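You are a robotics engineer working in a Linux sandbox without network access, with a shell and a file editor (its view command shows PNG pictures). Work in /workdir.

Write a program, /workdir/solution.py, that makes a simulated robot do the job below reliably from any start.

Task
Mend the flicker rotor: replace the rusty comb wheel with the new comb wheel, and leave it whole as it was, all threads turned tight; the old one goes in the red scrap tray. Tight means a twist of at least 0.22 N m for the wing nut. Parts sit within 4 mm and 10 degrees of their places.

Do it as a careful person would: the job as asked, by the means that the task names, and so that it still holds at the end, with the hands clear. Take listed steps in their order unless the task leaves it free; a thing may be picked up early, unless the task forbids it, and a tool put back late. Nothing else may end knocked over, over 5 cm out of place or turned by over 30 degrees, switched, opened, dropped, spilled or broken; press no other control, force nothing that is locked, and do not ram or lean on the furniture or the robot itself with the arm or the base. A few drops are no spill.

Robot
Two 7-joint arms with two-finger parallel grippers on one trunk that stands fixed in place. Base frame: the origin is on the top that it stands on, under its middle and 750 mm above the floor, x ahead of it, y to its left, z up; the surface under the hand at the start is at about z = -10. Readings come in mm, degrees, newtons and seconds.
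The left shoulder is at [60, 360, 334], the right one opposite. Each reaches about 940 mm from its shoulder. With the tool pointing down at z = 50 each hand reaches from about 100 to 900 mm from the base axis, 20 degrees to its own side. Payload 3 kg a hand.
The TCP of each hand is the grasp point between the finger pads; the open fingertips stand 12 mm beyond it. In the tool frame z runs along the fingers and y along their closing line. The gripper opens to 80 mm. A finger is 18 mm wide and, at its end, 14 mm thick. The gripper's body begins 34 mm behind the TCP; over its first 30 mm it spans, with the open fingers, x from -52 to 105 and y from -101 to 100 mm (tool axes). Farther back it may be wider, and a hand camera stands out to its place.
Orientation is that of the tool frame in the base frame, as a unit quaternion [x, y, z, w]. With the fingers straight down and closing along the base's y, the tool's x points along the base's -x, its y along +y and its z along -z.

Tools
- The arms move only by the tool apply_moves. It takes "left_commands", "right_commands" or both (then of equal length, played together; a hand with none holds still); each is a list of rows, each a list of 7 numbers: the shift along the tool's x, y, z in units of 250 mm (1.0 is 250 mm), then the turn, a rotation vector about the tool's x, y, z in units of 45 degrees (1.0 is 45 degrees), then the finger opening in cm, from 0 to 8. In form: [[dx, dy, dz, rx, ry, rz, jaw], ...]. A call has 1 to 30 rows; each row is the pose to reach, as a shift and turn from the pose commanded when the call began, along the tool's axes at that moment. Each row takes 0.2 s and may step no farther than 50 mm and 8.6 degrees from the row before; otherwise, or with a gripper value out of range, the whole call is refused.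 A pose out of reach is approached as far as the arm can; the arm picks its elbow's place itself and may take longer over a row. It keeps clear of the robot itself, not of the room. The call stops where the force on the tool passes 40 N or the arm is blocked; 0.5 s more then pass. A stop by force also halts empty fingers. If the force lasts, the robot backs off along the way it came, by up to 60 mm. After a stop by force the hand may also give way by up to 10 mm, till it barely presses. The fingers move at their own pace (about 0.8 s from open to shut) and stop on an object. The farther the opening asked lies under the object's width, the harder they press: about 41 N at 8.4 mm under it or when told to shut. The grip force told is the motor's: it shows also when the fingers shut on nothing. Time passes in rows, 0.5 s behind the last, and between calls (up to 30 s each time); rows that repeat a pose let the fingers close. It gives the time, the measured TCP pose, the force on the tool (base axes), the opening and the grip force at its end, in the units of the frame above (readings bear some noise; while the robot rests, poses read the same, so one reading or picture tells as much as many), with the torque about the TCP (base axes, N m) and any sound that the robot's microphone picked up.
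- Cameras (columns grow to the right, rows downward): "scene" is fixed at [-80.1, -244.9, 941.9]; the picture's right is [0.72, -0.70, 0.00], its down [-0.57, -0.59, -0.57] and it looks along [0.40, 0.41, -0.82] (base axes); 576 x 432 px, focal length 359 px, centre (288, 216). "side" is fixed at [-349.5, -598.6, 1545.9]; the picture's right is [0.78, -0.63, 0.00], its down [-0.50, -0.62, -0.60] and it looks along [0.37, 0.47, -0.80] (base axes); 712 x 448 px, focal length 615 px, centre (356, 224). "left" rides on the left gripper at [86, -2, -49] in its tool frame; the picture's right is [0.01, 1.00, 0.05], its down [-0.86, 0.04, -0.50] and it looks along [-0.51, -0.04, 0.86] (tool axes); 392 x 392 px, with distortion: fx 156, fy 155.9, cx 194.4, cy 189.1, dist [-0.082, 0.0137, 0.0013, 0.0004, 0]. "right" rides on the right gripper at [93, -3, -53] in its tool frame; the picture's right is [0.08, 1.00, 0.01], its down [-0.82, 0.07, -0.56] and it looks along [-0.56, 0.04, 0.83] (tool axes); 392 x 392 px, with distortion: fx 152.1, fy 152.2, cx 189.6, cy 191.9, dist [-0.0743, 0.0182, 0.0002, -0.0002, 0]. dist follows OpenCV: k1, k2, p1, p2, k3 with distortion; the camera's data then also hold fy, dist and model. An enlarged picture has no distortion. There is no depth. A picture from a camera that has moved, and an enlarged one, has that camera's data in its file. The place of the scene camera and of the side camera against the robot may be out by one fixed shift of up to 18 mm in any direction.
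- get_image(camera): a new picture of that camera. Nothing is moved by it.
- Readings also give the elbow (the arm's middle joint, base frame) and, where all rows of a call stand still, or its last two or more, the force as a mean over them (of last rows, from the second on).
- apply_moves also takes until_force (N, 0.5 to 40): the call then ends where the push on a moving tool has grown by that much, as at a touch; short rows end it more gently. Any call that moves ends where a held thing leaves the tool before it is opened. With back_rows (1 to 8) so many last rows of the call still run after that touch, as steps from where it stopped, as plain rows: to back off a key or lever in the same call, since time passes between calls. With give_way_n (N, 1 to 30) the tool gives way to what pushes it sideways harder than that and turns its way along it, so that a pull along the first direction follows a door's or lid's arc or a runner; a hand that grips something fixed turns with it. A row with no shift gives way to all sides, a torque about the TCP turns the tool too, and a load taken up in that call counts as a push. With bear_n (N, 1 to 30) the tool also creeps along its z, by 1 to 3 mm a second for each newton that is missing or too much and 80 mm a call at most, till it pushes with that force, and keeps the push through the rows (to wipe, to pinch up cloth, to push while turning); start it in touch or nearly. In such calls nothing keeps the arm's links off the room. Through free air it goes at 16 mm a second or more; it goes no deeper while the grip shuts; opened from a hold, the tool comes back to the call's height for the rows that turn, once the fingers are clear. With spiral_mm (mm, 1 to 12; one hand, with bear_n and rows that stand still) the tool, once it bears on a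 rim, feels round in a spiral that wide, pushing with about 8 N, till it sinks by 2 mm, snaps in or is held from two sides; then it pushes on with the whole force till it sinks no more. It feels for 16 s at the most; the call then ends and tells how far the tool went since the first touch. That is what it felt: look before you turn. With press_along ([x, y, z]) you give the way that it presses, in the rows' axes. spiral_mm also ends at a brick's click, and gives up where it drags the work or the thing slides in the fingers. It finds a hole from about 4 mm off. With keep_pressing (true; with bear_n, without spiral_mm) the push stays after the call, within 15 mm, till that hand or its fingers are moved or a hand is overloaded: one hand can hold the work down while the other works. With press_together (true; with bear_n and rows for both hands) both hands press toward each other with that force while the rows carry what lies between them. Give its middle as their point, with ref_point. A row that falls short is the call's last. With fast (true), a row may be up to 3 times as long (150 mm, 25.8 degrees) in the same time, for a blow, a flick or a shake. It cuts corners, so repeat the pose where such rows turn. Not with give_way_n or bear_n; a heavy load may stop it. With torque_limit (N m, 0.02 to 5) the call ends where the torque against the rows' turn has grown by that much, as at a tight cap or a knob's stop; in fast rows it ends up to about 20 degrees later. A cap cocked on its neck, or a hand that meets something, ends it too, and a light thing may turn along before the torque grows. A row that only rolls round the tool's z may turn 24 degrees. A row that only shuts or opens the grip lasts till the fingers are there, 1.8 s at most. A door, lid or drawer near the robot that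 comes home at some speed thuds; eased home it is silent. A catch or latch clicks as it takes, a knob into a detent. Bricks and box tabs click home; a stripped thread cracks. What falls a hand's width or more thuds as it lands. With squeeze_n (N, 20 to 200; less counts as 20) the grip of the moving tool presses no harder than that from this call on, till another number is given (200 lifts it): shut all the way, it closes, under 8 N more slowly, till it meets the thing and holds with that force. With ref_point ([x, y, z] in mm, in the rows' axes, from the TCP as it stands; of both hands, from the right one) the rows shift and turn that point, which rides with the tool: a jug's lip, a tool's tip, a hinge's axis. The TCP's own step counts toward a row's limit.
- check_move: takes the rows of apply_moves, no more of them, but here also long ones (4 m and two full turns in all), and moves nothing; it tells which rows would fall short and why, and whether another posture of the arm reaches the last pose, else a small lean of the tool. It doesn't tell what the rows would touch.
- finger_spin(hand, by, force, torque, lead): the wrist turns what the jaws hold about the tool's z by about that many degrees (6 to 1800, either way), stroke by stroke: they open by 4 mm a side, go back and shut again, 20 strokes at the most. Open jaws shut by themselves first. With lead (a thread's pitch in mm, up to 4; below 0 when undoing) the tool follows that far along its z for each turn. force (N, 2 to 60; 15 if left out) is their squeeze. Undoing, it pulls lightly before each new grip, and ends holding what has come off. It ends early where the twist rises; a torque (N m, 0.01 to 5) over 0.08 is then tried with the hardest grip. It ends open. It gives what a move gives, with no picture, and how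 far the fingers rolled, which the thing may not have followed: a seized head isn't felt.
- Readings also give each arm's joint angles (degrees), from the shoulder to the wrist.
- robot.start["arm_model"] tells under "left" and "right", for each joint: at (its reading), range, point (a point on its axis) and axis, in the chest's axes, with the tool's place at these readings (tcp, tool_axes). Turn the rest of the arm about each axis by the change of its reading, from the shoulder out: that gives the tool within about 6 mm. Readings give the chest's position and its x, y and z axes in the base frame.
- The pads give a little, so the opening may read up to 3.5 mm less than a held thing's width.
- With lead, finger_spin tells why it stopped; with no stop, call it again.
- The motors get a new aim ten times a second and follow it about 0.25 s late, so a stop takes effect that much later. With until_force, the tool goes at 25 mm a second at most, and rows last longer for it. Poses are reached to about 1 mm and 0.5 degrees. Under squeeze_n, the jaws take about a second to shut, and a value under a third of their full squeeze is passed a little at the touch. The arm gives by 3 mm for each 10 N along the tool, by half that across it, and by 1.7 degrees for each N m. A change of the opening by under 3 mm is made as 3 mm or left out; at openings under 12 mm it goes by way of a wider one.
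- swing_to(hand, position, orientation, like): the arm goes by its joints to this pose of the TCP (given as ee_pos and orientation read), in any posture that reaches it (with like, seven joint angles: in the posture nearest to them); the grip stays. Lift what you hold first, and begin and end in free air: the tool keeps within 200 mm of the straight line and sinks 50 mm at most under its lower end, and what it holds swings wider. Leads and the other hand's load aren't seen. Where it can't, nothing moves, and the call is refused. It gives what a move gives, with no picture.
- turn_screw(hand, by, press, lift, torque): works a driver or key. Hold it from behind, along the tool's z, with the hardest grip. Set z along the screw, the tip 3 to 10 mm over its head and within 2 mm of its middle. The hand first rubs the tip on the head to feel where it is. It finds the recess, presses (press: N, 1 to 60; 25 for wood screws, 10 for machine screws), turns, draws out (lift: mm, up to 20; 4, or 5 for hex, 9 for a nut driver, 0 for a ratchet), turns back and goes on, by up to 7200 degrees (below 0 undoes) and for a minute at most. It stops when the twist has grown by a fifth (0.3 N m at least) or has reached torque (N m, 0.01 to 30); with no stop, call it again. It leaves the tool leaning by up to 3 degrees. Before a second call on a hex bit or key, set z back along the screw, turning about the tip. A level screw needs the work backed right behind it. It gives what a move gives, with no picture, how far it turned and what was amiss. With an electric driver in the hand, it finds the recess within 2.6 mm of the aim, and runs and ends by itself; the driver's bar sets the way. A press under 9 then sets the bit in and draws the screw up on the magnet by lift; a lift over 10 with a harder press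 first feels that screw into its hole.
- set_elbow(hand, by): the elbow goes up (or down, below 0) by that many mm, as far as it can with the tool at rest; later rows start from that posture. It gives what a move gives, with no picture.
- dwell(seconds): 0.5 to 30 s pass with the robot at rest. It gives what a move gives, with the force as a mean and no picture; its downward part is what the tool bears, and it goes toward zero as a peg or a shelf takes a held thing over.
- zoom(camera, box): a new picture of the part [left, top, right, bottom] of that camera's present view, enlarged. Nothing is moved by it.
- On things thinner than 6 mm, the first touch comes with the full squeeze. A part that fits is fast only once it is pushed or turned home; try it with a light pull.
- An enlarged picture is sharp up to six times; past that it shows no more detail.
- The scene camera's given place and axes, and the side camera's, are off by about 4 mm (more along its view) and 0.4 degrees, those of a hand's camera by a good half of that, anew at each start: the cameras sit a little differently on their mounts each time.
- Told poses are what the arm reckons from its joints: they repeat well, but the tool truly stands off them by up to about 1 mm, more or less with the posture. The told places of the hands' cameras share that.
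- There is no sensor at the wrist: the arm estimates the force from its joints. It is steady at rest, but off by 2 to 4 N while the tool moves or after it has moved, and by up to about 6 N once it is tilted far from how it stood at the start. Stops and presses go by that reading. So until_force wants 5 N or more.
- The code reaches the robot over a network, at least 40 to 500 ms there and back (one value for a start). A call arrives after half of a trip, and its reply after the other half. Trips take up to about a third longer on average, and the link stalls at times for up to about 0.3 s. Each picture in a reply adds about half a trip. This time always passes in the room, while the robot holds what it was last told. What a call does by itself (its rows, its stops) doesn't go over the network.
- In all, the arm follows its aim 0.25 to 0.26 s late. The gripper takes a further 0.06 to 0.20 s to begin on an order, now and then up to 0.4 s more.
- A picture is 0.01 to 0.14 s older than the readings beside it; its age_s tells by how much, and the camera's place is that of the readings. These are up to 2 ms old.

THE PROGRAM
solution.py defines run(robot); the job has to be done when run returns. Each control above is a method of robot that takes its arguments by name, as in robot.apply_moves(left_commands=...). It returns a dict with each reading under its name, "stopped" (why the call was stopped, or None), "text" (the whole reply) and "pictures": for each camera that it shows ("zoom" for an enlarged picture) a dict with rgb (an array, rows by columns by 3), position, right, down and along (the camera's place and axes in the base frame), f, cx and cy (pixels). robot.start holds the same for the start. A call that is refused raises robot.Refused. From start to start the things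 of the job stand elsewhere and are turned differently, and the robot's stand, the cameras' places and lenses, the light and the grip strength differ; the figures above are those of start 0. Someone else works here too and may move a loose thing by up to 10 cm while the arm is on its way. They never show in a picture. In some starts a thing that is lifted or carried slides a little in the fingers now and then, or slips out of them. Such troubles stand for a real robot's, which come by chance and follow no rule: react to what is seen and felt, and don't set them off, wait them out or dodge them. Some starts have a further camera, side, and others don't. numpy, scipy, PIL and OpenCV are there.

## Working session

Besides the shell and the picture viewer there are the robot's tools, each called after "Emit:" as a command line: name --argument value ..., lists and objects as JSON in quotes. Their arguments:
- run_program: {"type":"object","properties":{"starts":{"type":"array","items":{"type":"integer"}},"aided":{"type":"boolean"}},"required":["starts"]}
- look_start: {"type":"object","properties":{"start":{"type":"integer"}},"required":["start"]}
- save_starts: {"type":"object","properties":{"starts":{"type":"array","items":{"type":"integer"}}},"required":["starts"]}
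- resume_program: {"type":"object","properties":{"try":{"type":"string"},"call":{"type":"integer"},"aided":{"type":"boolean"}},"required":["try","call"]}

Start 0 reads:
time_s: 0.0
left_ee_pos: [385.8, 579.7, 428.2]
left_orientation: [0.0, 1.0, 0.001, 0.001]
left_ft_force: [0.0, 0.0, 0.0]
left_ft_torque: [0.0, 0.0, 0.0]
left_width: 80.0
left_finger_force: 0.2
left_joint angles: [-30.5, -30.3, -2.8, 134.4, -1.5, 75.8, -32.6]
left_elbow: [-18.0, 319.0, 647.9]
right_ee_pos: [555.7, 67.9, 332.8]
right_orientation: [0.0, 1.0, 0.0, 0.0]
right_ft_force: [0.0, 0.0, 0.0]
right_ft_torque: [0.0, 0.0, 0.0]
right_width: 80.0
right_finger_force: 0.0
right_joint angles: [36.9, 18.9, 4.6, 93.1, -1.6, 68.1, 41.8]
right_elbow: [199.9, -247.0, 606.0]
chest position: [-0.1, -0.0, 334.0]
chest axes: [[1.0, -0.0003, 0.0], [0.0003, 1.0, 0.0], [0.0, 0.0, 1.0]]
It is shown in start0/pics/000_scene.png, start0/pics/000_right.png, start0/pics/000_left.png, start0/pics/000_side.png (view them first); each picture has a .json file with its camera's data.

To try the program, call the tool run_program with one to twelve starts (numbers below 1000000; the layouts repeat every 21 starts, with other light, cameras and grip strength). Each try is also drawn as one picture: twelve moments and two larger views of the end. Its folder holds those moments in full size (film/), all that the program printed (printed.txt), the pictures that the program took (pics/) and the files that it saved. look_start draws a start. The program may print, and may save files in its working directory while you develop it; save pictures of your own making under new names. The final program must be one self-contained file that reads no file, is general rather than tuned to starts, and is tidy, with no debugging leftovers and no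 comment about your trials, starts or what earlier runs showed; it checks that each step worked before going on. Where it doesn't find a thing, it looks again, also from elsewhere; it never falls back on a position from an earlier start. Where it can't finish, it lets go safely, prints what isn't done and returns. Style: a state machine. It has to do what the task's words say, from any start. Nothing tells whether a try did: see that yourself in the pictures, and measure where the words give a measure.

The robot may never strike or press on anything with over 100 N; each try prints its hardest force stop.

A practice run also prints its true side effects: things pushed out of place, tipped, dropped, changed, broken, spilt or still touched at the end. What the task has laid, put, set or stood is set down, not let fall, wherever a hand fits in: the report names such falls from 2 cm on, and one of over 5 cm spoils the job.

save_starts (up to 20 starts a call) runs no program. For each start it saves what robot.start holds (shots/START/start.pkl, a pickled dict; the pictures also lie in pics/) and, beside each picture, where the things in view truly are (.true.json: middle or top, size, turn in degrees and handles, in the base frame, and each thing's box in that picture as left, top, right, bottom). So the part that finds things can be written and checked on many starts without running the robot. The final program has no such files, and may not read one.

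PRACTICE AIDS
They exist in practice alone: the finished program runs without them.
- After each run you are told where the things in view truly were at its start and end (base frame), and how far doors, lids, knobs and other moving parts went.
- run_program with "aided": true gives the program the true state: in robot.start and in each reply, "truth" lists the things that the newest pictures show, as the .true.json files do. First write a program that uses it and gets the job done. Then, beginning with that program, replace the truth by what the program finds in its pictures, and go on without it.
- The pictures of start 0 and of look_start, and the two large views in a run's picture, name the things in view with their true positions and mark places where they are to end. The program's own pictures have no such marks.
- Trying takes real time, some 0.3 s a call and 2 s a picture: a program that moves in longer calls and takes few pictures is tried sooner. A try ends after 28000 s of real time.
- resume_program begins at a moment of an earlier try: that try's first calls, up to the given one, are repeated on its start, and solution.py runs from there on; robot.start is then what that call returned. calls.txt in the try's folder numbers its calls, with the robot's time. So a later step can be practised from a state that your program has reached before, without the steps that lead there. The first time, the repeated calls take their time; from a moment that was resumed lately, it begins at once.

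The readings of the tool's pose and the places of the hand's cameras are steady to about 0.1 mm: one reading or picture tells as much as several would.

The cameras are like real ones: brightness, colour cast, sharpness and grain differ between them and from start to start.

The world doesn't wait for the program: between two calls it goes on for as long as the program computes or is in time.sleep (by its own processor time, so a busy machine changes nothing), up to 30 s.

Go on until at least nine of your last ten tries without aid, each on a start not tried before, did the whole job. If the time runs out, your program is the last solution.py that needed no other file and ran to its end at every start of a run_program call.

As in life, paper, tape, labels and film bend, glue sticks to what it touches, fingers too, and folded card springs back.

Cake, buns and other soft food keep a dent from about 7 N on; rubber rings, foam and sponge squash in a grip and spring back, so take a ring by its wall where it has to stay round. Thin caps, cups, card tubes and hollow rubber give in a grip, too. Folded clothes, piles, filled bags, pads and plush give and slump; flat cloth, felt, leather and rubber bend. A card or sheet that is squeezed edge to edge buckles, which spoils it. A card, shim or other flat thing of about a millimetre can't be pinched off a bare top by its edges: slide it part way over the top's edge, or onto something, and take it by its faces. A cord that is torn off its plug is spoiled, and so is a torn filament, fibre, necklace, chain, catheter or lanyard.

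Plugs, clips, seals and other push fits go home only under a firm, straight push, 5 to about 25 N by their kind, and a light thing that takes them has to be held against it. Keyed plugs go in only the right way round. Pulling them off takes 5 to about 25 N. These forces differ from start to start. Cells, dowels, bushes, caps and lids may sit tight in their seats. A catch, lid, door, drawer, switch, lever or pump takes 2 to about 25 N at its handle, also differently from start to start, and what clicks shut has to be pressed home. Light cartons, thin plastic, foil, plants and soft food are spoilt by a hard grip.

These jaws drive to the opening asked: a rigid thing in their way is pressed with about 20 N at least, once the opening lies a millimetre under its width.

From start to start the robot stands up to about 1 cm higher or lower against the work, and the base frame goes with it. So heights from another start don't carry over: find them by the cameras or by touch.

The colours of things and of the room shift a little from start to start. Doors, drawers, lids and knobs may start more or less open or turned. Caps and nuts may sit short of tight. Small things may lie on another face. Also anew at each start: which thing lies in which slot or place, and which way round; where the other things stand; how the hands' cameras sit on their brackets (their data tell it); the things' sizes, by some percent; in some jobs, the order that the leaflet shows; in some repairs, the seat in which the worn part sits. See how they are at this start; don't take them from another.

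```bash
cd /workdir; ls -laR . | head -50; cat start0/pics/*.json; nproc; free -g; python3 -c "import cv2, scipy, numpy; print(cv2.__version__, scipy.__version__, numpy.__version__)"
```

```text
.:
total 16
drwxr-xr-x  4 agent agent 4096 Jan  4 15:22 .
drwxr-xr-x 22 root  root  4096 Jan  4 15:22 ..
drwxr-xr-x  2 agent agent 4096 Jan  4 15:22 pics
drwxr-xr-x  3 agent agent 4096 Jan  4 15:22 start0

./pics:
total 8
drwxr-xr-x 2 agent agent 4096 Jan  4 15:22 .
drwxr-xr-x 4 agent agent 4096 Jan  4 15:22 ..

./start0:
total 12
drwxr-xr-x 3 agent agent 4096 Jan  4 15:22 .
drwxr-xr-x 4 agent agent 4096 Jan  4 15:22 ..
drwxr-xr-x 2 agent agent 4096 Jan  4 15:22 pics

./start0/pics:
total 1396
drwxr-xr-x 2 agent agent   4096 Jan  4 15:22 .
drwxr-xr-x 3 agent agent   4096 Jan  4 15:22 ..
-rw-r--r-- 1 agent agent    274 Jan  1  1970 000_left.json
-rw-r--r-- 1 agent agent 227296 Jan  1  1970 000_left.png
-rw-r--r-- 1 agent agent    272 Jan  1  1970 000_right.json
-rw-r--r-- 1 agent agent 202079 Jan  1  1970 000_right.png
-rw-r--r-- 1 agent agent    196 Jan  1  1970 000_scene.json
-rw-r--r-- 1 agent agent 376300 Jan  1  1970 000_scene.png
-rw-r--r-- 1 agent agent    197 Jan  1  1970 000_side.json
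-rw-r--r-- 1 agent agent 592640 Jan  1  1970 000_side.png
{"position": [301.4, 576.9, 478.4], "right": [-0.0125, 0.9986, -0.0527], "down": [0.8616, 0.0374, 0.5062], "along": [0.5074, -0.0391, -0.8608], "f": 156.0, "cx": 194.4, "cy": 189.1, "fy": 155.9, "dist": [-0.082, 0.0137, 0.0013, 0.0004, 0], "model": "radial", "age_s": 0.029}{"position": [462.1, 63.8, 385.4], "right": [-0.084, 0.9964, -0.0103], "down": [0.8228, 0.0752, 0.5632], "along": [0.562, 0.0388, -0.8262], "f": 152.1, "cx": 189.6, "cy": 191.9, "fy": 152.2, "dist": [-0.0743, 0.0182, 0.0002, -0.0002, 0], "model": "radial", "age_s": 0.036}{"position": [-80.1, -244.9, 941.9], "right": [0.7185, -0.6955, 0.0], "down": [-0.5718, -0.5907, -0.5693], "along": [0.3959, 0.4091, -0.8221], "f": 358.6, "cx": 288.0, "cy": 216.0, "age_s": 0.045}{"position": [-349.5, -598.6, 1545.9], "right": [0.7798, -0.626, 0.0], "down": [-0.5017, -0.6249, -0.5982], "along": [0.3745, 0.4664, -0.8014], "f": 615.4, "cx": 356.0, "cy": 224.0, "age_s": 0.037}2
               total        used        free      shared  buff/cache   available
Mem:               3           0           3           0           0           3
Swap:              0           0           0
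4.12.0 1.16.1 2.3.5
```

View /workdir/start0/pics/000_scene.png

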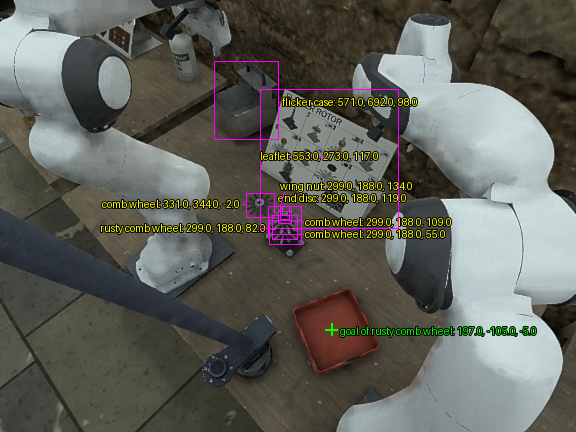

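View /workdir/start0/pics/000_right.png

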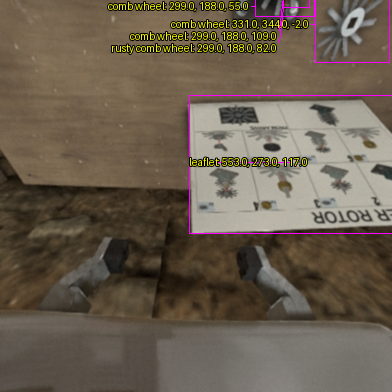

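View /workdir/start0/pics/000_left.png

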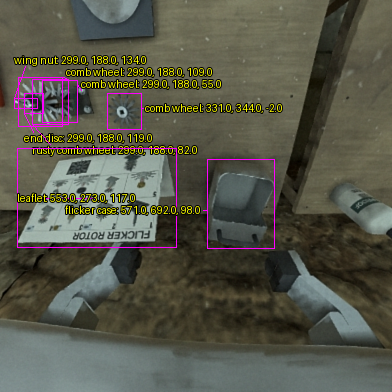

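View /workdir/start0/pics/000_side.png

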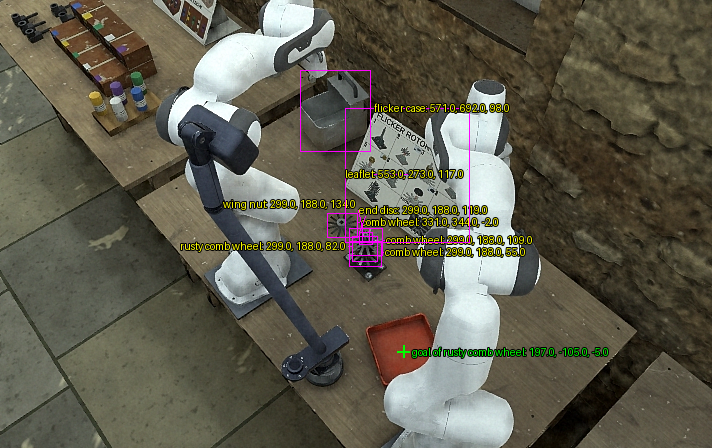

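Emit:
save_starts --starts '[0,1,2,3,4,5,6,7,8,9,10,11,12,13,14,15,16,17,18,19]'

```text
shots/0: start.pkl, pics/000_scene.true.json, pics/000_right.true.json, pics/000_left.true.json, pics/000_side.true.json
shots/1: start.pkl, pics/000_scene.true.json, pics/000_right.true.json, pics/000_left.true.json, pics/000_side.true.json
shots/2: start.pkl, pics/000_scene.true.json, pics/000_right.true.json, pics/000_left.true.json, pics/000_side.true.json
shots/3: start.pkl, pics/000_scene.true.json, pics/000_right.true.json, pics/000_left.true.json, pics/000_side.true.json
shots/4: start.pkl, pics/000_scene.true.json, pics/000_right.true.json, pics/000_left.true.json, pics/000_side.true.json
shots/5: start.pkl, pics/000_scene.true.json, pics/000_right.true.json, pics/000_left.true.json, pics/000_side.true.json
shots/6: start.pkl, pics/000_scene.true.json, pics/000_right.true.json, pics/000_left.true.json, pics/000_side.true.json
shots/7: start.pkl, pics/000_scene.true.json, pics/000_right.true.json, pics/000_left.true.json, pics/000_side.true.json
shots/8: start.pkl, pics/000_scene.true.json, pics/000_right.true.json, pics/000_left.true.json, pics/000_side.true.json
shots/9: start.pkl, pics/000_scene.true.json, pics/000_right.true.json, pics/000_left.true.json, pics/000_side.true.json
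shots/10: start.pkl, pics/000_scene.true.json, pics/000_right.true.json, pics/000_left.true.json, pics/000_side.true.json
shots/11: start.pkl, pics/000_scene.true.json, pics/000_right.true.json, pics/000_left.true.json, pics/000_side.true.json
shots/12: start.pkl, pics/000_scene.true.json, pics/000_right.true.json, pics/000_left.true.json, pics/000_side.true.json
shots/13: start.pkl, pics/000_scene.true.json, pics/000_right.true.json, pics/000_left.true.json, pics/000_side.true.json
shots/14: start.pkl, pics/000_scene.true.json, pics/000_right.true.json, pics/000_left.true.json, pics/000_side.true.json
shots/15: start.pkl, pics/000_scene.true.json, pics/000_right.true.json, pics/000_left.true.json, pics/000_side.true.json
shots/16: start.pkl, pics/000_scene.true.json, pics/000_right.true.json, pics/000_left.true.json, pics/000_side.true.json
shots/17: start.pkl, pics/000_scene.true.json, pics/000_right.true.json, pics/000_left.true.json, pics/000_side.true.json
shots/18: start.pkl, pics/000_scene.true.json, pics/000_right.true.json, pics/000_left.true.json, pics/000_side.true.json
shots/19: start.pkl, pics/000_scene.true.json, pics/000_right.true.json, pics/000_left.true.json, pics/000_side.true.json
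```

```bash
cd /workdir; ls shots/0/pics; cat shots/0/pics/000_scene.true.json; echo; python3 -c "
import pickle
s=pickle.load(open('shots/0/start.pkl','rb'))
for k,v in s.items():
    if k=='pictures':
        for c,p in v.items(): print(c,{a:(b if a!='rgb' else b.shape) for a,b in p.items()})
    else: print(k,v)
"; for i in $(seq 0 19); do ls shots/$i/pics | grep png | tr '\n' ' '; echo; done
```

```text
000_left.json
000_left.png
000_left.true.json
000_right.json
000_right.png
000_right.true.json
000_scene.json
000_scene.png
000_scene.true.json
000_side.json
000_side.png
000_side.true.json
{"time_s": 0.0, "things": [{"name": "comb wheel", "centre": [299.0, 188.0, 55.0], "size": [96.0, 96.0, 15.0], "yaw": -87.0, "tilt": 0, "foot_top_z": [48.0, 63.0], "box": [269, 220, 301, 244]}, {"name": "comb wheel", "centre": [331.0, 344.0, -2.0], "size": [96.0, 96.0, 15.0], "yaw": 99.0, "tilt": 0, "foot_top_z": [-10.0, 6.0], "box": [246, 193, 274, 217]}, {"name": "comb wheel", "centre": [299.0, 188.0, 109.0], "size": [96.0, 96.0, 15.0], "yaw": -87.0, "tilt": 0, "foot_top_z": [101.0, 117.0], "box": [268, 206, 301, 234]}, {"name": "end disc", "centre": [299.0, 188.0, 119.0], "size": [36.0, 36.0, 6.0], "yaw": -87.0, "tilt": 0, "foot_top_z": [117.0, 122.0], "box": [278, 211, 291, 223]}, {"name": "wing nut", "centre": [299.0, 188.0, 134.0], "size": [42.0, 17.0, 21.0], "yaw": 78.0, "tilt": 0, "foot_top_z": [124.0, 145.0], "box": [280, 206, 289, 219]}, {"name": "rusty comb wheel", "centre": [299.0, 188.0, 82.0], "size": [96.0, 96.0, 15.0], "yaw": -87.0, "tilt": 0, "foot_top_z": [75.0, 90.0], "box": [272, 215, 297, 239]}, {"name": "red scrap tray inside", "top": [197.0, -105.0, -5.0], "size": [156.0, 156.0], "yaw": -113.0}, {"name": "leaflet", "centre": [553.0, 273.0, 117.0], "size": [400.0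, 184.0, 253.0], "yaw": -83.0, "tilt": 0, "foot_top_z": [-10.0, 243.0], "box": [260, 89, 398, 228]}, {"name": "flicker case", "centre": [571.0, 692.0, 98.0], "size": [155.0, 196.0, 214.0], "yaw": -98.0, "tilt": 0, "foot_top_z": [-10.0, 205.0], "handles": [[627.0, 685.0, 195.0]], "box": [214, 61, 278, 139]}]}
stopped None
text time_s: 0.0
left_ee_pos: [385.8, 579.7, 428.2]
left_orientation: [0.0, 1.0, 0.001, 0.001]
left_ft_force: [0.0, 0.0, 0.0]
left_ft_torque: [0.0, 0.0, 0.0]
left_width: 80.0
left_finger_force: 0.2
left_joint angles: [-30.5, -30.3, -2.8, 134.4, -1.5, 75.8, -32.6]
left_elbow: [-18.0, 319.0, 647.9]
right_ee_pos: [555.7, 67.9, 332.8]
right_orientation: [0.0, 1.0, 0.0, 0.0]
right_ft_force: [0.0, 0.0, 0.0]
right_ft_torque: [0.0, 0.0, 0.0]
right_width: 80.0
right_finger_force: 0.0
right_joint angles: [36.9, 18.9, 4.6, 93.1, -1.6, 68.1, 41.8]
right_elbow: [199.9, -247.0, 606.0]
chest position: [-0.1, -0.0, 334.0]
chest axes: [[1.0, -0.0003, 0.0], [0.0003, 1.0, 0.0], [0.0, 0.0, 1.0]]
time_s 0.0
left_ee_pos [385.8, 579.7, 428.2]
left_orientation [0.0, 1.0, 0.001, 0.001]
left_ft_force [0.0, 0.0, 0.0]
left_ft_torque [0.0, 0.0, 0.0]
left_width 80.0
left_finger_force 0.2
left_joint angles [-30.5, -30.3, -2.8, 134.4, -1.5, 75.8, -32.6]
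left_elbow [-18.0, 319.0, 647.9]
right_ee_pos [555.7, 67.9, 332.8]
right_orientation [0.0, 1.0, 0.0, 0.0]
right_ft_force [0.0, 0.0, 0.0]
right_ft_torque [0.0, 0.0, 0.0]
right_width 80.0
right_finger_force 0.0
right_joint angles [36.9, 18.9, 4.6, 93.1, -1.6, 68.1, 41.8]
right_elbow [199.9, -247.0, 606.0]
chest position [-0.1, -0.0, 334.0]
chest axes [[1.0, -0.0003, 0.0], [0.0003, 1.0, 0.0], [0.0, 0.0, 1.0]]
scene {'position': array([ -80.1, -244.9,  941.9]), 'right': array([ 0.7185, -0.6955,  0.    ]), 'down': array([-0.5718, -0.5907, -0.5693]), 'along': array([ 0.3959,  0.4091, -0.8221]), 'f': 358.6, 'cx': 288.0, 'cy': 216.0, 'age_s': 0.045, 'rgb': (432, 576, 3)}
right {'position': array([462.1,  63.8, 385.4]), 'right': array([-0.084 ,  0.9964, -0.0103]), 'down': array([0.8228, 0.0752, 0.5632]), 'along': array([ 0.562 ,  0.0388, -0.8262]), 'f': 152.1, 'cx': 189.6, 'cy': 191.9, 'fy': 152.2, 'dist': array([-0.0743,  0.0182,  0.0002, -0.0002,  0.    ]), 'model': 'radial', 'age_s': 0.036, 'rgb': (392, 392, 3)}
left {'position': array([301.4, 576.9, 478.4]), 'right': array([-0.0125,  0.9986, -0.0527]), 'down': array([0.8616, 0.0374, 0.5062]), 'along': array([ 0.5074, -0.0391, -0.8608]), 'f': 156.0, 'cx': 194.4, 'cy': 189.1, 'fy': 155.9, 'dist': array([-0.082 ,  0.0137,  0.0013,  0.0004,  0.    ]), 'model': 'radial', 'age_s': 0.029, 'rgb': (392, 392, 3)}
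side {'position': array([-349.5, -598.6, 1545.9]), 'right': array([ 0.7798, -0.626 ,  0.    ]), 'down': array([-0.5017, -0.6249, -0.5982]), 'along': array([ 0.3745,  0.4664, -0.8014]), 'f': 615.4, 'cx': 356.0, 'cy': 224.0, 'age_s': 0.037, 'rgb': (448, 712, 3)}
arm_model {'left': {'at': [-30.54, -30.34, -2.83, 134.38, -1.55, 75.79, -32.64], 'range': [[-164.0, 164.0], [-99.0, 99.0], [-164.0, 164.0], [6.0, 174.0], [-164.0, 164.0], [-33.0, 179.0], [-209.0, 119.0]], 'point': [[60.0, 360.0, 0.0], [60.0, 360.0, 0.0], [-77.5, 278.9, 272.8], [-18.3, 318.5, 314.4], [311.1, 532.0, 301.1], [311.1, 532.0, 301.1], [385.4, 579.6, 194.3]], 'axis': [[0.0, 0.0, -1.0], [-0.5082, 0.8613, 0.0], [0.4351, 0.2567, -0.863], [-0.5443, 0.8385, -0.025], [-0.817, -0.523, 0.243], [-0.5389, 0.8424, 0.0013], [-0.0014, -0.0024, 1.0]], 'slides': [False, False, False, False, False, False, False], 'tcp': [385.6, 579.9, 94.3], 'tool_axes': [[-1.0, 0.0005, -0.0014], [0.0005, 1.0, 0.0024], [0.0014, 0.0024, -1.0]]}, 'right': {'at': [36.89, 18.87, 4.57, 93.06, -1.6, 68.15, 41.84], 'range': [[-164.0, 164.0], [-99.0, 99.0], [-164.0, 164.0], [6.0, 174.0], [-164.0, 164.0], [-33.0, 179.0], [-209.0, 119.0]], 'point': [[60.0, -360.0, 0.0], [60.0, -360.0, 0.0], [141.7, -298.7, 299.1], [200.0, -246.7, 272.5], [490.1, 9.6, 206.0], [490.1, 9.6, 206.0], [555.7, 68.3, 99.0]], 'axis': [[0.0, 0.0, 1.0], [-0.6003, 0.7998, 0.0], [0.2586, 0.1941, 0.9463], [-0.6586, 0.752, 0.0257], [0.6918, 0.6186, -0.3724], [-0.6667, 0.7454, -0.0002], [-0.0001, -0.0003, -1.0]], 'slides': [False, False, False, False, False, False, False], 'tcp': [555.7, 68.2, -1.0], 'tool_axes': [[-1.0, 0.0005, 0.0001], [0.0005, 1.0, -0.0003], [-0.0001, -0.0003, -1.0]]}}
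000_left.png 000_right.png 000_scene.png 000_side.png 
000_left.png 000_right.png 000_scene.png 000_side.png 
000_left.png 000_right.png 000_scene.png 000_side.png 
000_left.png 000_right.png 000_scene.png 000_side.png 
000_left.png 000_right.png 000_scene.png 000_side.png 
000_left.png 000_right.png 000_scene.png 000_side.png 
000_left.png 000_right.png 000_scene.png 000_side.png 
000_left.png 000_right.png 000_scene.png 000_side.png 
000_left.png 000_right.png 000_scene.png 000_side.png 
000_left.png 000_right.png 000_scene.png 000_side.png 
000_left.png 000_right.png 000_scene.png 000_side.png 
000_left.png 000_right.png 000_scene.png 000_side.png 
000_left.png 000_right.png 000_scene.png 000_side.png 
000_left.png 000_right.png 000_scene.png 000_side.png 
000_left.png 000_right.png 000_scene.png 000_side.png 
000_left.png 000_right.png 000_scene.png 000_side.png 
000_left.png 000_right.png 000_scene.png 000_side.png 
000_left.png 000_right.png 000_scene.png 000_side.png 
000_left.png 000_right.png 000_scene.png 000_side.png 
000_left.png 000_right.png 000_scene.png 000_side.png 
```

```bash
cd /workdir; python3 -c "
import json,glob,pickle
for i in range(20):
    s=pickle.load(open(f'shots/{i}/start.pkl','rb'))
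    print('==',i,s['left_ee_pos'],s['right_ee_pos'],s['pictures']['scene']['position'], s['chest position'])
    seen=set()
    for f in sorted(glob.glob(f'shots/{i}/pics/*.true.json')):
        d=json.load(open(f))
        for t in (d if isinstance(d,list) else d.get('things')):
            k=json.dumps({a:b for a,b in t.items() if a!='box'})
            if k not in seen:
                seen.add(k); print('  ',k)
" | head -150
```

```text
== 0 [385.8, 579.7, 428.2] [555.7, 67.9, 332.8] [ -80.1 -244.9  941.9] [-0.1, -0.0, 334.0]
   {"name": "comb wheel", "centre": [299.0, 188.0, 55.0], "size": [96.0, 96.0, 15.0], "yaw": -87.0, "tilt": 0, "foot_top_z": [48.0, 63.0]}
   {"name": "comb wheel", "centre": [331.0, 344.0, -2.0], "size": [96.0, 96.0, 15.0], "yaw": 99.0, "tilt": 0, "foot_top_z": [-10.0, 6.0]}
   {"name": "comb wheel", "centre": [299.0, 188.0, 109.0], "size": [96.0, 96.0, 15.0], "yaw": -87.0, "tilt": 0, "foot_top_z": [101.0, 117.0]}
   {"name": "end disc", "centre": [299.0, 188.0, 119.0], "size": [36.0, 36.0, 6.0], "yaw": -87.0, "tilt": 0, "foot_top_z": [117.0, 122.0]}
   {"name": "wing nut", "centre": [299.0, 188.0, 134.0], "size": [42.0, 17.0, 21.0], "yaw": 78.0, "tilt": 0, "foot_top_z": [124.0, 145.0]}
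   {"name": "rusty comb wheel", "centre": [299.0, 188.0, 82.0], "size": [96.0, 96.0, 15.0], "yaw": -87.0, "tilt": 0, "foot_top_z": [75.0, 90.0]}
   {"name": "red scrap tray inside", "top": [197.0, -105.0, -5.0], "size": [156.0, 156.0], "yaw": -113.0}
   {"name": "leaflet", "centre": [553.0, 273.0, 117.0], "size": [400.0, 184.0, 253.0], "yaw": -83.0, "tilt": 0, "foot_top_z": [-10.0, 243.0]}
   {"name": "flicker case", "centre": [571.0, 692.0, 98.0], "size": [155.0, 196.0, 214.0], "yaw": -98.0, "tilt": 0, "foot_top_z": [-10.0, 205.0], "handles": [[627.0, 685.0, 195.0]]}
== 1 [496.3, 348.6, 426.1] [606.1, -38.5, 371.3] [ 31.8 641.  743.2] [-0.1, -0.0, 333.9]
   {"name": "comb wheel", "centre": [364.0, 128.0, 62.0], "size": [96.0, 96.0, 15.0], "yaw": -96.0, "tilt": 0, "foot_top_z": [55.0, 70.0]}
   {"name": "comb wheel", "centre": [385.0, 320.0, 5.0], "size": [96.0, 96.0, 15.0], "yaw": -135.0, "tilt": 0, "foot_top_z": [-3.0, 12.0]}
   {"name": "comb wheel", "centre": [364.0, 128.0, 116.0], "size": [96.0, 96.0, 15.0], "yaw": -96.0, "tilt": 0, "foot_top_z": [108.0, 124.0]}
   {"name": "end disc", "centre": [364.0, 128.0, 127.0], "size": [36.0, 36.0, 6.0], "yaw": -96.0, "tilt": 0, "foot_top_z": [124.0, 130.0]}
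   {"name": "wing nut", "centre": [364.0, 128.0, 140.0], "size": [42.0, 17.0, 21.0], "yaw": 108.0, "tilt": 0, "foot_top_z": [130.0, 151.0]}
   {"name": "rusty comb wheel", "centre": [364.0, 128.0, 89.0], "size": [96.0, 96.0, 15.0], "yaw": -96.0, "tilt": 0, "foot_top_z": [82.0, 97.0]}
   {"name": "red scrap tray inside", "top": [259.0, -215.0, 1.0], "size": [135.0, 135.0], "yaw": -93.0}
   {"name": "leaflet", "centre": [625.0, 108.0, 129.0], "size": [417.0, 191.0, 263.0], "yaw": -95.0, "tilt": 0, "foot_top_z": [-3.0, 260.0]}
== 2 [426.7, 368.3, 368.8] [532.5, -57.9, 379.8] [  5.5 682.9 751.3] [0.1, 0.0, 334.1]
   {"name": "comb wheel", "centre": [315.0, 137.0, 61.0], "size": [98.0, 98.0, 16.0], "yaw": -84.0, "tilt": 0, "foot_top_z": [53.0, 69.0]}
   {"name": "comb wheel", "centre": [217.0, 222.0, 2.0], "size": [98.0, 98.0, 16.0], "yaw": 147.0, "tilt": 0, "foot_top_z": [-5.0, 10.0]}
   {"name": "brass spacer", "centre": [315.0, 137.0, 102.0], "size": [28.0, 28.0, 12.0], "yaw": -84.0, "tilt": 0, "foot_top_z": [96.0, 108.0]}
   {"name": "comb wheel", "centre": [315.0, 137.0, 116.0], "size": [98.0, 98.0, 16.0], "yaw": -84.0, "tilt": 0, "foot_top_z": [108.0, 124.0]}
   {"name": "end disc", "centre": [315.0, 137.0, 126.0], "size": [37.0, 37.0, 6.0], "yaw": -84.0, "tilt": 0, "foot_top_z": [123.0, 129.0]}
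   {"name": "wing nut", "centre": [315.0, 137.0, 140.0], "size": [43.0, 18.0, 22.0], "yaw": -84.0, "tilt": 0, "foot_top_z": [129.0, 151.0]}
   {"name": "rusty comb wheel", "centre": [315.0, 137.0, 88.0], "size": [98.0, 98.0, 16.0], "yaw": -84.0, "tilt": 0, "foot_top_z": [81.0, 96.0]}
   {"name": "red scrap tray inside", "top": [402.0, -202.0, -2.0], "size": [146.0, 146.0], "yaw": -118.0}
   {"name": "leaflet", "centre": [538.0, 188.0, 117.0], "size": [388.0, 178.0, 245.0], "yaw": -87.0, "tilt": 0, "foot_top_z": [-5.0, 240.0]}
   {"name": "red scrap tray", "centre": [402.0, -202.0, 9.0], "size": [162.0, 162.0, 28.0], "yaw": -118.0, "tilt": 0, "foot_top_z": [-5.0, 23.0]}
   {"name": "flicker case", "centre": [519.0, 658.0, 98.0], "size": [149.0, 189.0, 206.0], "yaw": -28.0, "tilt": 0, "foot_top_z": [-5.0, 201.0], "handles": [[545.0, 706.0, 191.0]]}
== 3 [487.4, 233.7, 386.2] [482.6, -225.0, 389.9] [ 406.8 -894.2 1037.2] [-0.2, -0.0, 334.1]
   {"name": "comb wheel", "centre": [227.0, 55.0, 54.0], "size": [95.0, 95.0, 15.0], "yaw": -95.0, "tilt": 0, "foot_top_z": [47.0, 62.0]}
   {"name": "comb wheel", "centre": [186.0, 197.0, -2.0], "size": [95.0, 95.0, 15.0], "yaw": 11.0, "tilt": 0, "foot_top_z": [-10.0, 5.0]}
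   {"name": "comb wheel", "centre": [227.0, 55.0, 107.0], "size": [95.0, 95.0, 15.0], "yaw": -95.0, "tilt": 0, "foot_top_z": [100.0, 115.0]}
   {"name": "end disc", "centre": [227.0, 55.0, 117.0], "size": [36.0, 36.0, 6.0], "yaw": -95.0, "tilt": 0, "foot_top_z": [115.0, 120.0]}
   {"name": "wing nut", "centre": [227.0, 55.0, 131.0], "size": [42.0, 17.0, 21.0], "yaw": -95.0, "tilt": 0, "foot_top_z": [120.0, 141.0]}
   {"name": "rusty comb wheel", "centre": [227.0, 55.0, 81.0], "size": [95.0, 95.0, 15.0], "yaw": -95.0, "tilt": 0, "foot_top_z": [73.0, 88.0]}
   {"name": "red scrap tray inside", "top": [294.0, -257.0, -6.0], "size": [149.0, 149.0], "yaw": -82.0}
   {"name": "leaflet", "centre": [527.0, 88.0, 126.0], "size": [429.0, 197.0, 271.0], "yaw": -95.0, "tilt": 0, "foot_top_z": [-10.0, 261.0]}
   {"name": "red scrap tray", "centre": [294.0, -257.0, 4.0], "size": [165.0, 165.0, 28.0], "yaw": -82.0, "tilt": 0, "foot_top_z": [-10.0, 18.0]}
   {"name": "flicker case", "centre": [526.0, 518.0, 89.0], "size": [143.0, 181.0, 198.0], "yaw": -59.0, "tilt": 0, "foot_top_z": [-10.0, 188.0], "handles": [[571.0, 545.0, 179.0]]}
== 4 [601.3, 302.8, 432.2] [694.4, -360.0, 389.6] [596.7 749.1 809.7] [0.1, -0.0, 333.9]
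   {"name": "comb wheel", "centre": [354.0, 39.0, 67.0], "size": [99.0, 99.0, 16.0], "yaw": -98.0, "tilt": 0, "foot_top_z": [59.0, 75.0]}
   {"name": "comb wheel", "centre": [189.0, 219.0, 7.0], "size": [99.0, 99.0, 16.0], "yaw": 62.0, "tilt": 0, "foot_top_z": [-1.0, 15.0]}
   {"name": "brass spacer", "centre": [354.0, 39.0, 109.0], "size": [29.0, 29.0, 12.0], "yaw": -98.0, "tilt": 0, "foot_top_z": [103.0, 115.0]}
   {"name": "comb wheel", "centre": [354.0, 39.0, 123.0], "size": [99.0, 99.0, 16.0], "yaw": -98.0, "tilt": 0, "foot_top_z": [115.0, 131.0]}
   {"name": "end disc", "centre": [354.0, 39.0, 134.0], "size": [38.0, 38.0, 6.0], "yaw": -98.0, "tilt": 0, "foot_top_z": [131.0, 137.0]}
   {"name": "wing nut", "centre": [354.0, 39.0, 148.0], "size": [44.0, 18.0, 22.0], "yaw": 98.0, "tilt": 0, "foot_top_z": [137.0, 159.0]}
   {"name": "rusty comb wheel", "centre": [354.0, 39.0, 95.0], "size": [99.0, 99.0, 16.0], "yaw": -98.0, "tilt": 0, "foot_top_z": [87.0, 103.0]}
   {"name": "red scrap tray inside", "top": [218.0, -228.0, 3.0], "size": [135.0, 135.0], "yaw": -105.0}
   {"name": "flicker case", "centre": [706.0, 492.0, 107.0], "size": [156.0, 197.0, 215.0], "yaw": -41.0, "tilt": 0, "foot_top_z": [-1.0, 215.0], "handles": [[744.0, 535.0, 205.0]]}
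   {"name": "leaflet", "centre": [538.0, 45.0, 127.0], "size": [404.0, 185.0, 255.0], "yaw": -92.0, "tilt": 0, "foot_top_z": [-1.0, 254.0]}
== 5 [627.4, 144.5, 419.8] [415.7, -315.5, 388.6] [  41.7 -818.6  662.4] [0.1, 0.1, 334.1]
   {"name": "comb wheel", "centre": [335.0, -36.0, 58.0], "size": [98.0, 98.0, 16.0], "yaw": -95.0, "tilt": 0, "foot_top_z": [51.0, 66.0]}
   {"name": "brass spacer", "centre": [335.0, -36.0, 72.0], "size": [28.0, 28.0, 12.0], "yaw": -95.0, "tilt": 0, "foot_top_z": [66.0, 78.0]}
   {"name": "comb wheel", "centre": [221.0, 105.0, 0.0], "size": [98.0, 98.0, 16.0], "yaw": 52.0, "tilt": 0, "foot_top_z": [-8.0, 7.0]}
   {"name": "brass spacer", "centre": [335.0, -36.0, 100.0], "size": [28.0, 28.0, 12.0], "yaw": -95.0, "tilt": 0, "foot_top_z": [94.0, 106.0]}
   {"name": "comb wheel", "centre": [335.0, -36.0, 113.0], "size": [98.0, 98.0, 16.0], "yaw": -95.0, "tilt": 0, "foot_top_z": [106.0, 121.0]}
   {"name": "end disc", "centre": [335.0, -36.0, 124.0], "size": [37.0, 37.0, 6.0], "yaw": -95.0, "tilt": 0, "foot_top_z": [121.0, 127.0]}
   {"name": "wing nut", "centre": [335.0, -36.0, 138.0], "size": [43.0, 18.0, 22.0], "yaw": 166.0, "tilt": 0, "foot_top_z": [128.0, 149.0]}
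   {"name": "rusty comb wheel", "centre": [335.0, -36.0, 86.0], "size": [98.0, 98.0, 16.0], "yaw": -95.0, "tilt": 0, "foot_top_z": [78.0, 94.0]}
   {"name": "red scrap tray inside", "top": [245.0, -247.0, -4.0], "size": [139.0, 139.0], "yaw": -124.0}
   {"name": "leaflet", "centre": [571.0, -41.0, 133.0], "size": [447.0, 205.0, 282.0], "yaw": -82.0, "tilt": 0, "foot_top_z": [-8.0, 274.0]}
   {"name": "red scrap tray", "centre": [245.0, -247.0, 7.0], "size": [155.0, 155.0, 31.0], "yaw": -124.0, "tilt": 0, "foot_top_z": [-8.0, 22.0]}
== 6 [551.2, 96.3, 326.8] [460.2, -303.9, 397.5] [ 126.6 -738.1  755.6] [-0.1, -0.1, 334.1]
   {"name": "comb wheel", "centre": [316.0, -33.0, 59.0], "size": [99.0, 99.0, 16.0], "yaw": -76.0, "tilt": 0, "foot_top_z": [51.0, 67.0]}
   {"name": "brass spacer", "centre": [316.0, -33.0, 73.0], "size": [29.0, 29.0, 12.0], "yaw": -76.0, "tilt": 0, "foot_top_z": [67.0, 79.0]}
   {"name": "comb wheel", "centre": [243.0, 166.0, -1.0], "size": [99.0, 99.0, 16.0], "yaw": -13.0, "tilt": 0, "foot_top_z": [-8.0, 7.0]}
   {"name": "brass spacer", "centre": [316.0, -33.0, 100.0], "size": [29.0, 29.0, 12.0], "yaw": -76.0, "tilt": 0, "foot_top_z": [94.0, 106.0]}
   {"name": "comb wheel", "centre": [316.0, -33.0, 114.0], "size": [99.0, 99.0, 16.0], "yaw": -76.0, "tilt": 0, "foot_top_z": [106.0, 122.0]}
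   {"name": "end disc", "centre": [316.0, -33.0, 125.0], "size": [38.0, 38.0, 6.0], "yaw": -76.0, "tilt": 0, "foot_top_z": [122.0, 128.0]}
   {"name": "wing nut", "centre": [316.0, -33.0, 139.0], "size": [44.0, 18.0, 22.0], "yaw": -76.0, "tilt": 0, "foot_top_z": [128.0, 149.0]}
   {"name": "rusty comb wheel", "centre": [316.0, -33.0, 86.0], "size": [99.0, 99.0, 16.0], "yaw": -76.0, "tilt": 0, "foot_top_z": [78.0, 94.0]}
   {"name": "red scrap tray inside", "top": [336.0, -367.0, -4.0], "size": [137.0, 137.0], "yaw": -98.0}
   {"name": "leaflet", "centre": [579.0, 7.0, 114.0], "size": [388.0, 178.0, 245.0], "yaw": -89.0, "tilt": 0, "foot_top_z": [-8.0, 237.0]}
   {"name": "red scrap tray", "centre": [336.0, -367.0, 7.0], "size": [152.0, 152.0, 31.0], "yaw": -98.0, "tilt": 0, "foot_top_z": [-8.0, 22.0]}
== 7 [415.1, 434.5, 390.9] [609.9, 35.9, 361.4] [-259.1 -334.6  782.7] [0.0, -0.0, 334.1]
   {"name": "comb wheel", "centre": [233.0, 149.0, 65.0], "size": [99.0, 99.0, 16.0], "yaw": -81.0, "tilt": 0, "foot_top_z": [57.0, 73.0]}
   {"name": "brass spacer", "centre": [233.0, 149.0, 79.0], "size": [29.0, 29.0, 12.0], "yaw": -81.0, "tilt": 0, "foot_top_z": [73.0, 85.0]}
   {"name": "comb wheel", "centre": [77.0, 209.0, 5.0], "size": [99.0, 99.0, 16.0], "yaw": -132.0, "tilt": 0, "foot_top_z": [-2.0, 13.0]}
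   {"name": "brass spacer", "centre": [233.0, 149.0, 107.0], "size": [29.0, 29.0, 12.0], "yaw": -81.0, "tilt": 0, "foot_top_z": [101.0, 113.0]}
   {"name": "comb wheel", "centre": [233.0, 149.0, 121.0], "size": [99.0, 99.0, 16.0], "yaw": -81.0, "tilt": 0, "foot_top_z": [113.0, 129.0]}
   {"name": "end disc", "centre": [233.0, 149.0, 132.0], "size": [38.0, 38.0, 6.0], "yaw": -81.0, "tilt": 0, "foot_top_z": [129.0, 135.0]}
   {"name": "wing nut", "centre": [233.0, 149.0, 147.0], "size": [44.0, 18.0, 22.0], "yaw": -37.0, "tilt": 0, "foot_top_z": [136.0, 158.0]}
   {"name": "rusty comb wheel", "centre": [233.0, 149.0, 93.0], "size": [99.0, 99.0, 16.0], "yaw": -81.0, "tilt": 0, "foot_top_z": [85.0, 101.0]}
   {"name": "red scrap tray inside", "top": [208.0, -135.0, 1.0], "size": [151.0, 151.0], "yaw": -78.0}
   {"name": "leaflet", "centre": [448.0, 189.0, 136.0], "size": [439.0, 201.0, 278.0], "yaw": -92.0, "tilt": 0, "foot_top_z": [-2.0, 275.0]}
   {"name": "flicker case", "centre": [396.0, 681.0, 108.0], "size": [160.0, 203.0, 222.0], "yaw": -53.0, "tilt": 0, "foot_top_z": [-2.0, 219.0], "handles": [[443.0, 716.0, 209.0]]}
== 8 [426.5, 307.1, 342.0] [625.5, -49.3, 339.8] [ 38.4 632.3 760.9] [-0.1, 0.0, 334.0]
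   {"name": "comb wheel", "centre": [341.0, 170.0, 54.0], "size": [93.0, 93.0, 15.0], "yaw": -95.0, "tilt": 0, "foot_top_z": [46.0, 61.0]}
   {"name": "comb wheel", "centre": [224.0, 179.0, -2.0], "size": [93.0, 93.0, 15.0], "yaw": 103.0, "tilt": 0, "foot_top_z": [-10.0, 5.0]}
   {"name": "comb wheel", "centre": [341.0, 170.0, 106.0], "size": [93.0, 93.0, 15.0], "yaw": -95.0, "tilt": 0, "foot_top_z": [98.0, 113.0]}
   {"name": "end disc", "centre": [341.0, 170.0, 116.0], "size": [35.0, 35.0, 6.0], "yaw": -95.0, "tilt": 0, "foot_top_z": [113.0, 119.0]}
   {"name": "wing nut", "centre": [341.0, 170.0, 129.0], "size": [41.0, 17.0, 21.0], "yaw": -95.0, "tilt": 0, "foot_top_z": [119.0, 139.0]}
   {"name": "rusty comb wheel", "centre": [341.0, 170.0, 80.0], "size": [93.0, 93.0, 15.0], "yaw": -95.0, "tilt": 0, "foot_top_z": [72.0, 87.0]}
   {"name": "red scrap tray inside", "top": [311.0, -169.0, -6.0], "size": [137.0, 137.0], "yaw": -129.0}
   {"name": "leaflet", "centre": [547.0, 186.0, 130.0], "size": [442.0, 203.0, 279.0], "yaw": -101.0, "tilt": 0, "foot_top_z": [-10.0, 269.0]}
== 9 [433.5, 354.7, 353.8] [594.1, -156.8, 355.8] [-264.4 -360.4  610.3] [-0.1, 0.0, 334.0]
   {"name": "comb wheel", "centre": [306.0, 44.0, 54.0], "size": [93.0, 93.0, 15.0], "yaw": -102.0, "tilt": 0, "foot_top_z": [47.0, 61.0]}
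   {"name": "brass spacer", "centre": [306.0, 44.0, 67.0], "size": [27.0, 27.0, 11.0], "yaw": -102.0, "tilt": 0, "foot_top_z": [61.0, 73.0]}
   {"name": "comb wheel", "centre": [342.0, 294.0, -2.0], "size": [93.0, 93.0, 15.0], "yaw": 1.0, "tilt": 0, "foot_top_z": [-10.0, 5.0]}
   {"name": "brass spacer", "centre": [306.0, 44.0, 93.0], "size": [27.0, 27.0, 11.0], "yaw": -102.0, "tilt": 0, "foot_top_z": [88.0, 99.0]}
   {"name": "comb wheel", "centre": [306.0, 44.0, 106.0], "size": [93.0, 93.0, 15.0], "yaw": -102.0, "tilt": 0, "foot_top_z": [99.0, 114.0]}
   {"name": "end disc", "centre": [306.0, 44.0, 117.0], "size": [36.0, 36.0, 6.0], "yaw": -102.0, "tilt": 0, "foot_top_z": [114.0, 119.0]}
   {"name": "wing nut", "centre": [306.0, 44.0, 130.0], "size": [41.0, 17.0, 21.0], "yaw": 110.0, "tilt": 0, "foot_top_z": [120.0, 140.0]}
   {"name": "rusty comb wheel", "centre": [306.0, 44.0, 80.0], "size": [93.0, 93.0, 15.0], "yaw": -102.0, "tilt": 0, "foot_top_z": [73.0, 88.0]}
   {"name": "red scrap tray inside", "top": [191.0, -149.0, -5.0], "size": [135.0, 135.0], "yaw": -90.0}
   {"name": "leaflet", "centre": [574.0, 91.0, 114.0], "size": [391.0, 179.0, 247.0], "yaw": -111.0, "tilt": 0, "foot_top_z": [-10.0, 237.0]}
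   {"name": "flicker case", "centre": [673.0, 452.0, 97.0], "size": [153.0, 194.0, 212.0], "yaw": -105.0, "tilt": 0, "foot_top_z": [-10.0, 203.0], "handles": [[728.0, 437.0, 193.0]]}
== 10 [659.1, 134.1, 336.0] [524.8, -317.4, 364.8] [  20.4 -628.3  744.9] [-0.0, 0.0, 334.0]
   {"name": "comb wheel", "centre": [315.0, -46.0, 60.0], "size": [93.0, 93.0, 15.0], "yaw": -92.0, "tilt": 0, "foot_top_z": [53.0, 68.0]}
   {"name": "comb wheel", "centre": [336.0, 236.0, 5.0], "size": [93.0, 93.0, 15.0], "yaw": -103.0, "tilt": 0, "foot_top_z": [-3.0, 12.0]}
   {"name": "comb wheel", "centre": [315.0, -46.0, 112.0], "size": [93.0, 93.0, 15.0], "yaw": -92.0, "tilt": 0, "foot_top_z": [105.0, 120.0]}
   {"name": "end disc", "centre": [315.0, -46.0, 122.0], "size": [35.0, 35.0, 6.0], "yaw": -92.0, "tilt": 0, "foot_top_z": [120.0, 125.0]}
   {"name": "wing nut", "centre": [315.0, -46.0, 136.0], "size": [41.0, 17.0, 20.0], "yaw": 5.0, "tilt": 0, "foot_top_z": [126.0, 146.0]}
   {"name": "rusty comb wheel", "centre": [315.0, -46.0, 86.0], "size": [93.0, 93.0, 15.0], "yaw": -92.0, "tilt": 0, "foot_top_z": [79.0, 94.0]}
   {"name": "red scrap tray inside", "top": [270.0, -299.0, 1.0], "size": [137.0, 137.0], "yaw": -48.0}
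   {"name": "leaflet", "centre": [547.0, -145.0, 129.0], "size": [416.0, 191.0, 262.0], "yaw": -94.0, "tilt": 0, "foot_top_z": [-3.0, 260.0]}
   {"name": "red scrap tray", "centre": [270.0, -299.0, 12.0], "size": [152.0, 152.0, 29.0], "yaw": -48.0, "tilt": 0, "foot_top_z": [-3.0, 26.0]}
== 11 [415.0, 360.5, 436.0] [484.4, -26.6, 435.8] [ 80.6 995.5 937.8] [0.0, -0.1, 334.2]
   {"name": "comb wheel", "centre": [298.0, 179.0, 64.0], "size": [97.0, 97.0, 15.0], "yaw": -87.0, "tilt": 0, "foot_top_z": [56.0, 72.0]}
   {"name": "comb wheel", "centre": [312.0, 292.0, 6.0], "size": [97.0, 97.0, 15.0], "yaw": -104.0, "tilt": 0, "foot_top_z": [-2.0, 14.0]}
   {"name": "comb wheel", "centre": [298.0, 179.0, 118.0], "size": [97.0, 97.0, 15.0], "yaw": -87.0, "tilt": 0, "foot_top_z": [110.0, 126.0]}
   {"name": "end disc", "centre": [298.0, 179.0, 129.0], "size": [37.0, 37.0, 6.0], "yaw": -87.0, "tilt": 0, "foot_top_z": [126.0, 132.0]}
   {"name": "wing nut", "centre": [298.0, 179.0, 143.0], "size": [43.0, 17.0, 21.0], "yaw": -69.0, "tilt": 0, "foot_top_z": [132.0, 154.0]}
   {"name": "rusty comb wheel", "centre": [298.0, 179.0, 91.0], "size": [97.0, 97.0, 15.0], "yaw": -87.0, "tilt": 0, "foot_top_z": [83.0, 99.0]}
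   {"name": "red scrap tray inside", "top": [259.0, -202.0, 2.0], "size": [144.0, 144.0], "yaw": -130.0}
   {"name": "leaflet", "centre": [541.0, 162.0, 131.0], "size": [421.0, 193.0, 266.0], "yaw": -88.0, "tilt": 0, "foot_top_z": [-2.0, 264.0]}
== 12 [517.2, 330.2, 348.0] [480.5, -67.7, 367.5] [  3.3 689.9 685.2] [0.1, -0.2, 334.1]
   {"name": "comb wheel", "centre": [305.0, 127.0, 57.0], "size": [96.0, 96.0, 15.0], "yaw": -80.0, "tilt": 0, "foot_top_z": [50.0, 65.0]}
   {"name": "brass spacer", "centre": [305.0, 127.0, 71.0], "size": [28.0, 28.0, 12.0], "yaw": -80.0, "tilt": 0, "foot_top_z": [65.0, 77.0]}
   {"name": "comb wheel", "centre": [227.0, 234.0, 0.0], "size": [96.0, 96.0, 15.0], "yaw": 50.0, "tilt": 0, "foot_top_z": [-8.0, 7.0]}
   {"name": "brass spacer", "centre": [305.0, 127.0, 98.0], "size": [28.0, 28.0, 12.0], "yaw": -80.0, "tilt": 0, "foot_top_z": [92.0, 103.0]}
   {"name": "comb wheel", "centre": [305.0, 127.0, 111.0], "size": [96.0, 96.0, 15.0], "yaw": -80.0, "tilt": 0, "foot_top_z": [103.0, 119.0]}
   {"name": "end disc", "centre": [305.0, 127.0, 122.0], "size": [36.0, 36.0, 6.0], "yaw": -80.0, "tilt": 0, "foot_top_z": [119.0, 124.0]}
   {"name": "wing nut", "centre": [305.0, 127.0, 137.0], "size": [42.0, 17.0, 21.0], "yaw": 163.0, "tilt": 0, "foot_top_z": [126.0, 147.0]}
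   {"name": "rusty comb wheel", "centre": [305.0, 127.0, 84.0], "size": [96.0, 96.0, 15.0], "yaw": -80.0, "tilt": 0, "foot_top_z": [77.0, 92.0]}
   {"name": "red scrap tray inside", "top": [488.0, -221.0, -4.0], "size": [154.0, 154.0], "yaw": -63.0}
   {"name": "leaflet", "centre": [582.0, 169.0, 129.0], "size": [432.0, 198.0, 273.0], "yaw": -81.0, "tilt": 0, "foot_top_z": [-8.0, 265.0]}
   {"name": "red scrap tray", "centre": [488.0, -221.0, 8.0], "size": [171.0, 171.0, 32.0], "yaw": -63.0, "tilt": 0, "foot_top_z": [-8.0, 24.0]}
== 13 [410.1, 330.4, 374.0] [481.4, -58.3, 375.4] [ 71.7 614.9 751.1] [-0.1, -0.0, 334.1]
   {"name": "comb wheel", "centre": [295.0, 120.0, 60.0], "size": [93.0, 93.0, 15.0], "yaw": -86.0, "tilt": 0, "foot_top_z": [53.0, 68.0]}
   {"name": "comb wheel", "centre": [346.0, 226.0, 4.0], "size": [93.0, 93.0, 15.0], "yaw": 97.0, "tilt": 0, "foot_top_z": [-3.0, 12.0]}
   {"name": "comb wheel", "centre": [295.0, 120.0, 112.0], "size": [93.0, 93.0, 15.0], "yaw": -86.0, "tilt": 0, "foot_top_z": [105.0, 120.0]}
   {"name": "end disc", "centre": [295.0, 120.0, 122.0], "size": [35.0, 35.0, 6.0], "yaw": -86.0, "tilt": 0, "foot_top_z": [119.0, 125.0]}
   {"name": "wing nut", "centre": [295.0, 120.0, 135.0], "size": [41.0, 17.0, 21.0], "yaw": -86.0, "tilt": 0, "foot_top_z": [125.0, 146.0]}
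   {"name": "rusty comb wheel", "centre": [295.0, 120.0, 86.0], "size": [93.0, 93.0, 15.0], "yaw": -86.0, "tilt": 0, "foot_top_z": [79.0, 94.0]}
   {"name": "red scrap tray inside", "top": [271.0, -226.0, 1.0], "size": [135.0, 135.0], "yaw": -103.0}
   {"name": "leaflet", "centre": [574.0, 127.0, 133.0], "size": [431.0, 198.0, 272.0], "yaw": -89.0, "tilt": 0, "foot_top_z": [-3.0, 269.0]}Exception ignored on flushing sys.stdout:
BrokenPipeError: [Errno 32] Broken pipe
```

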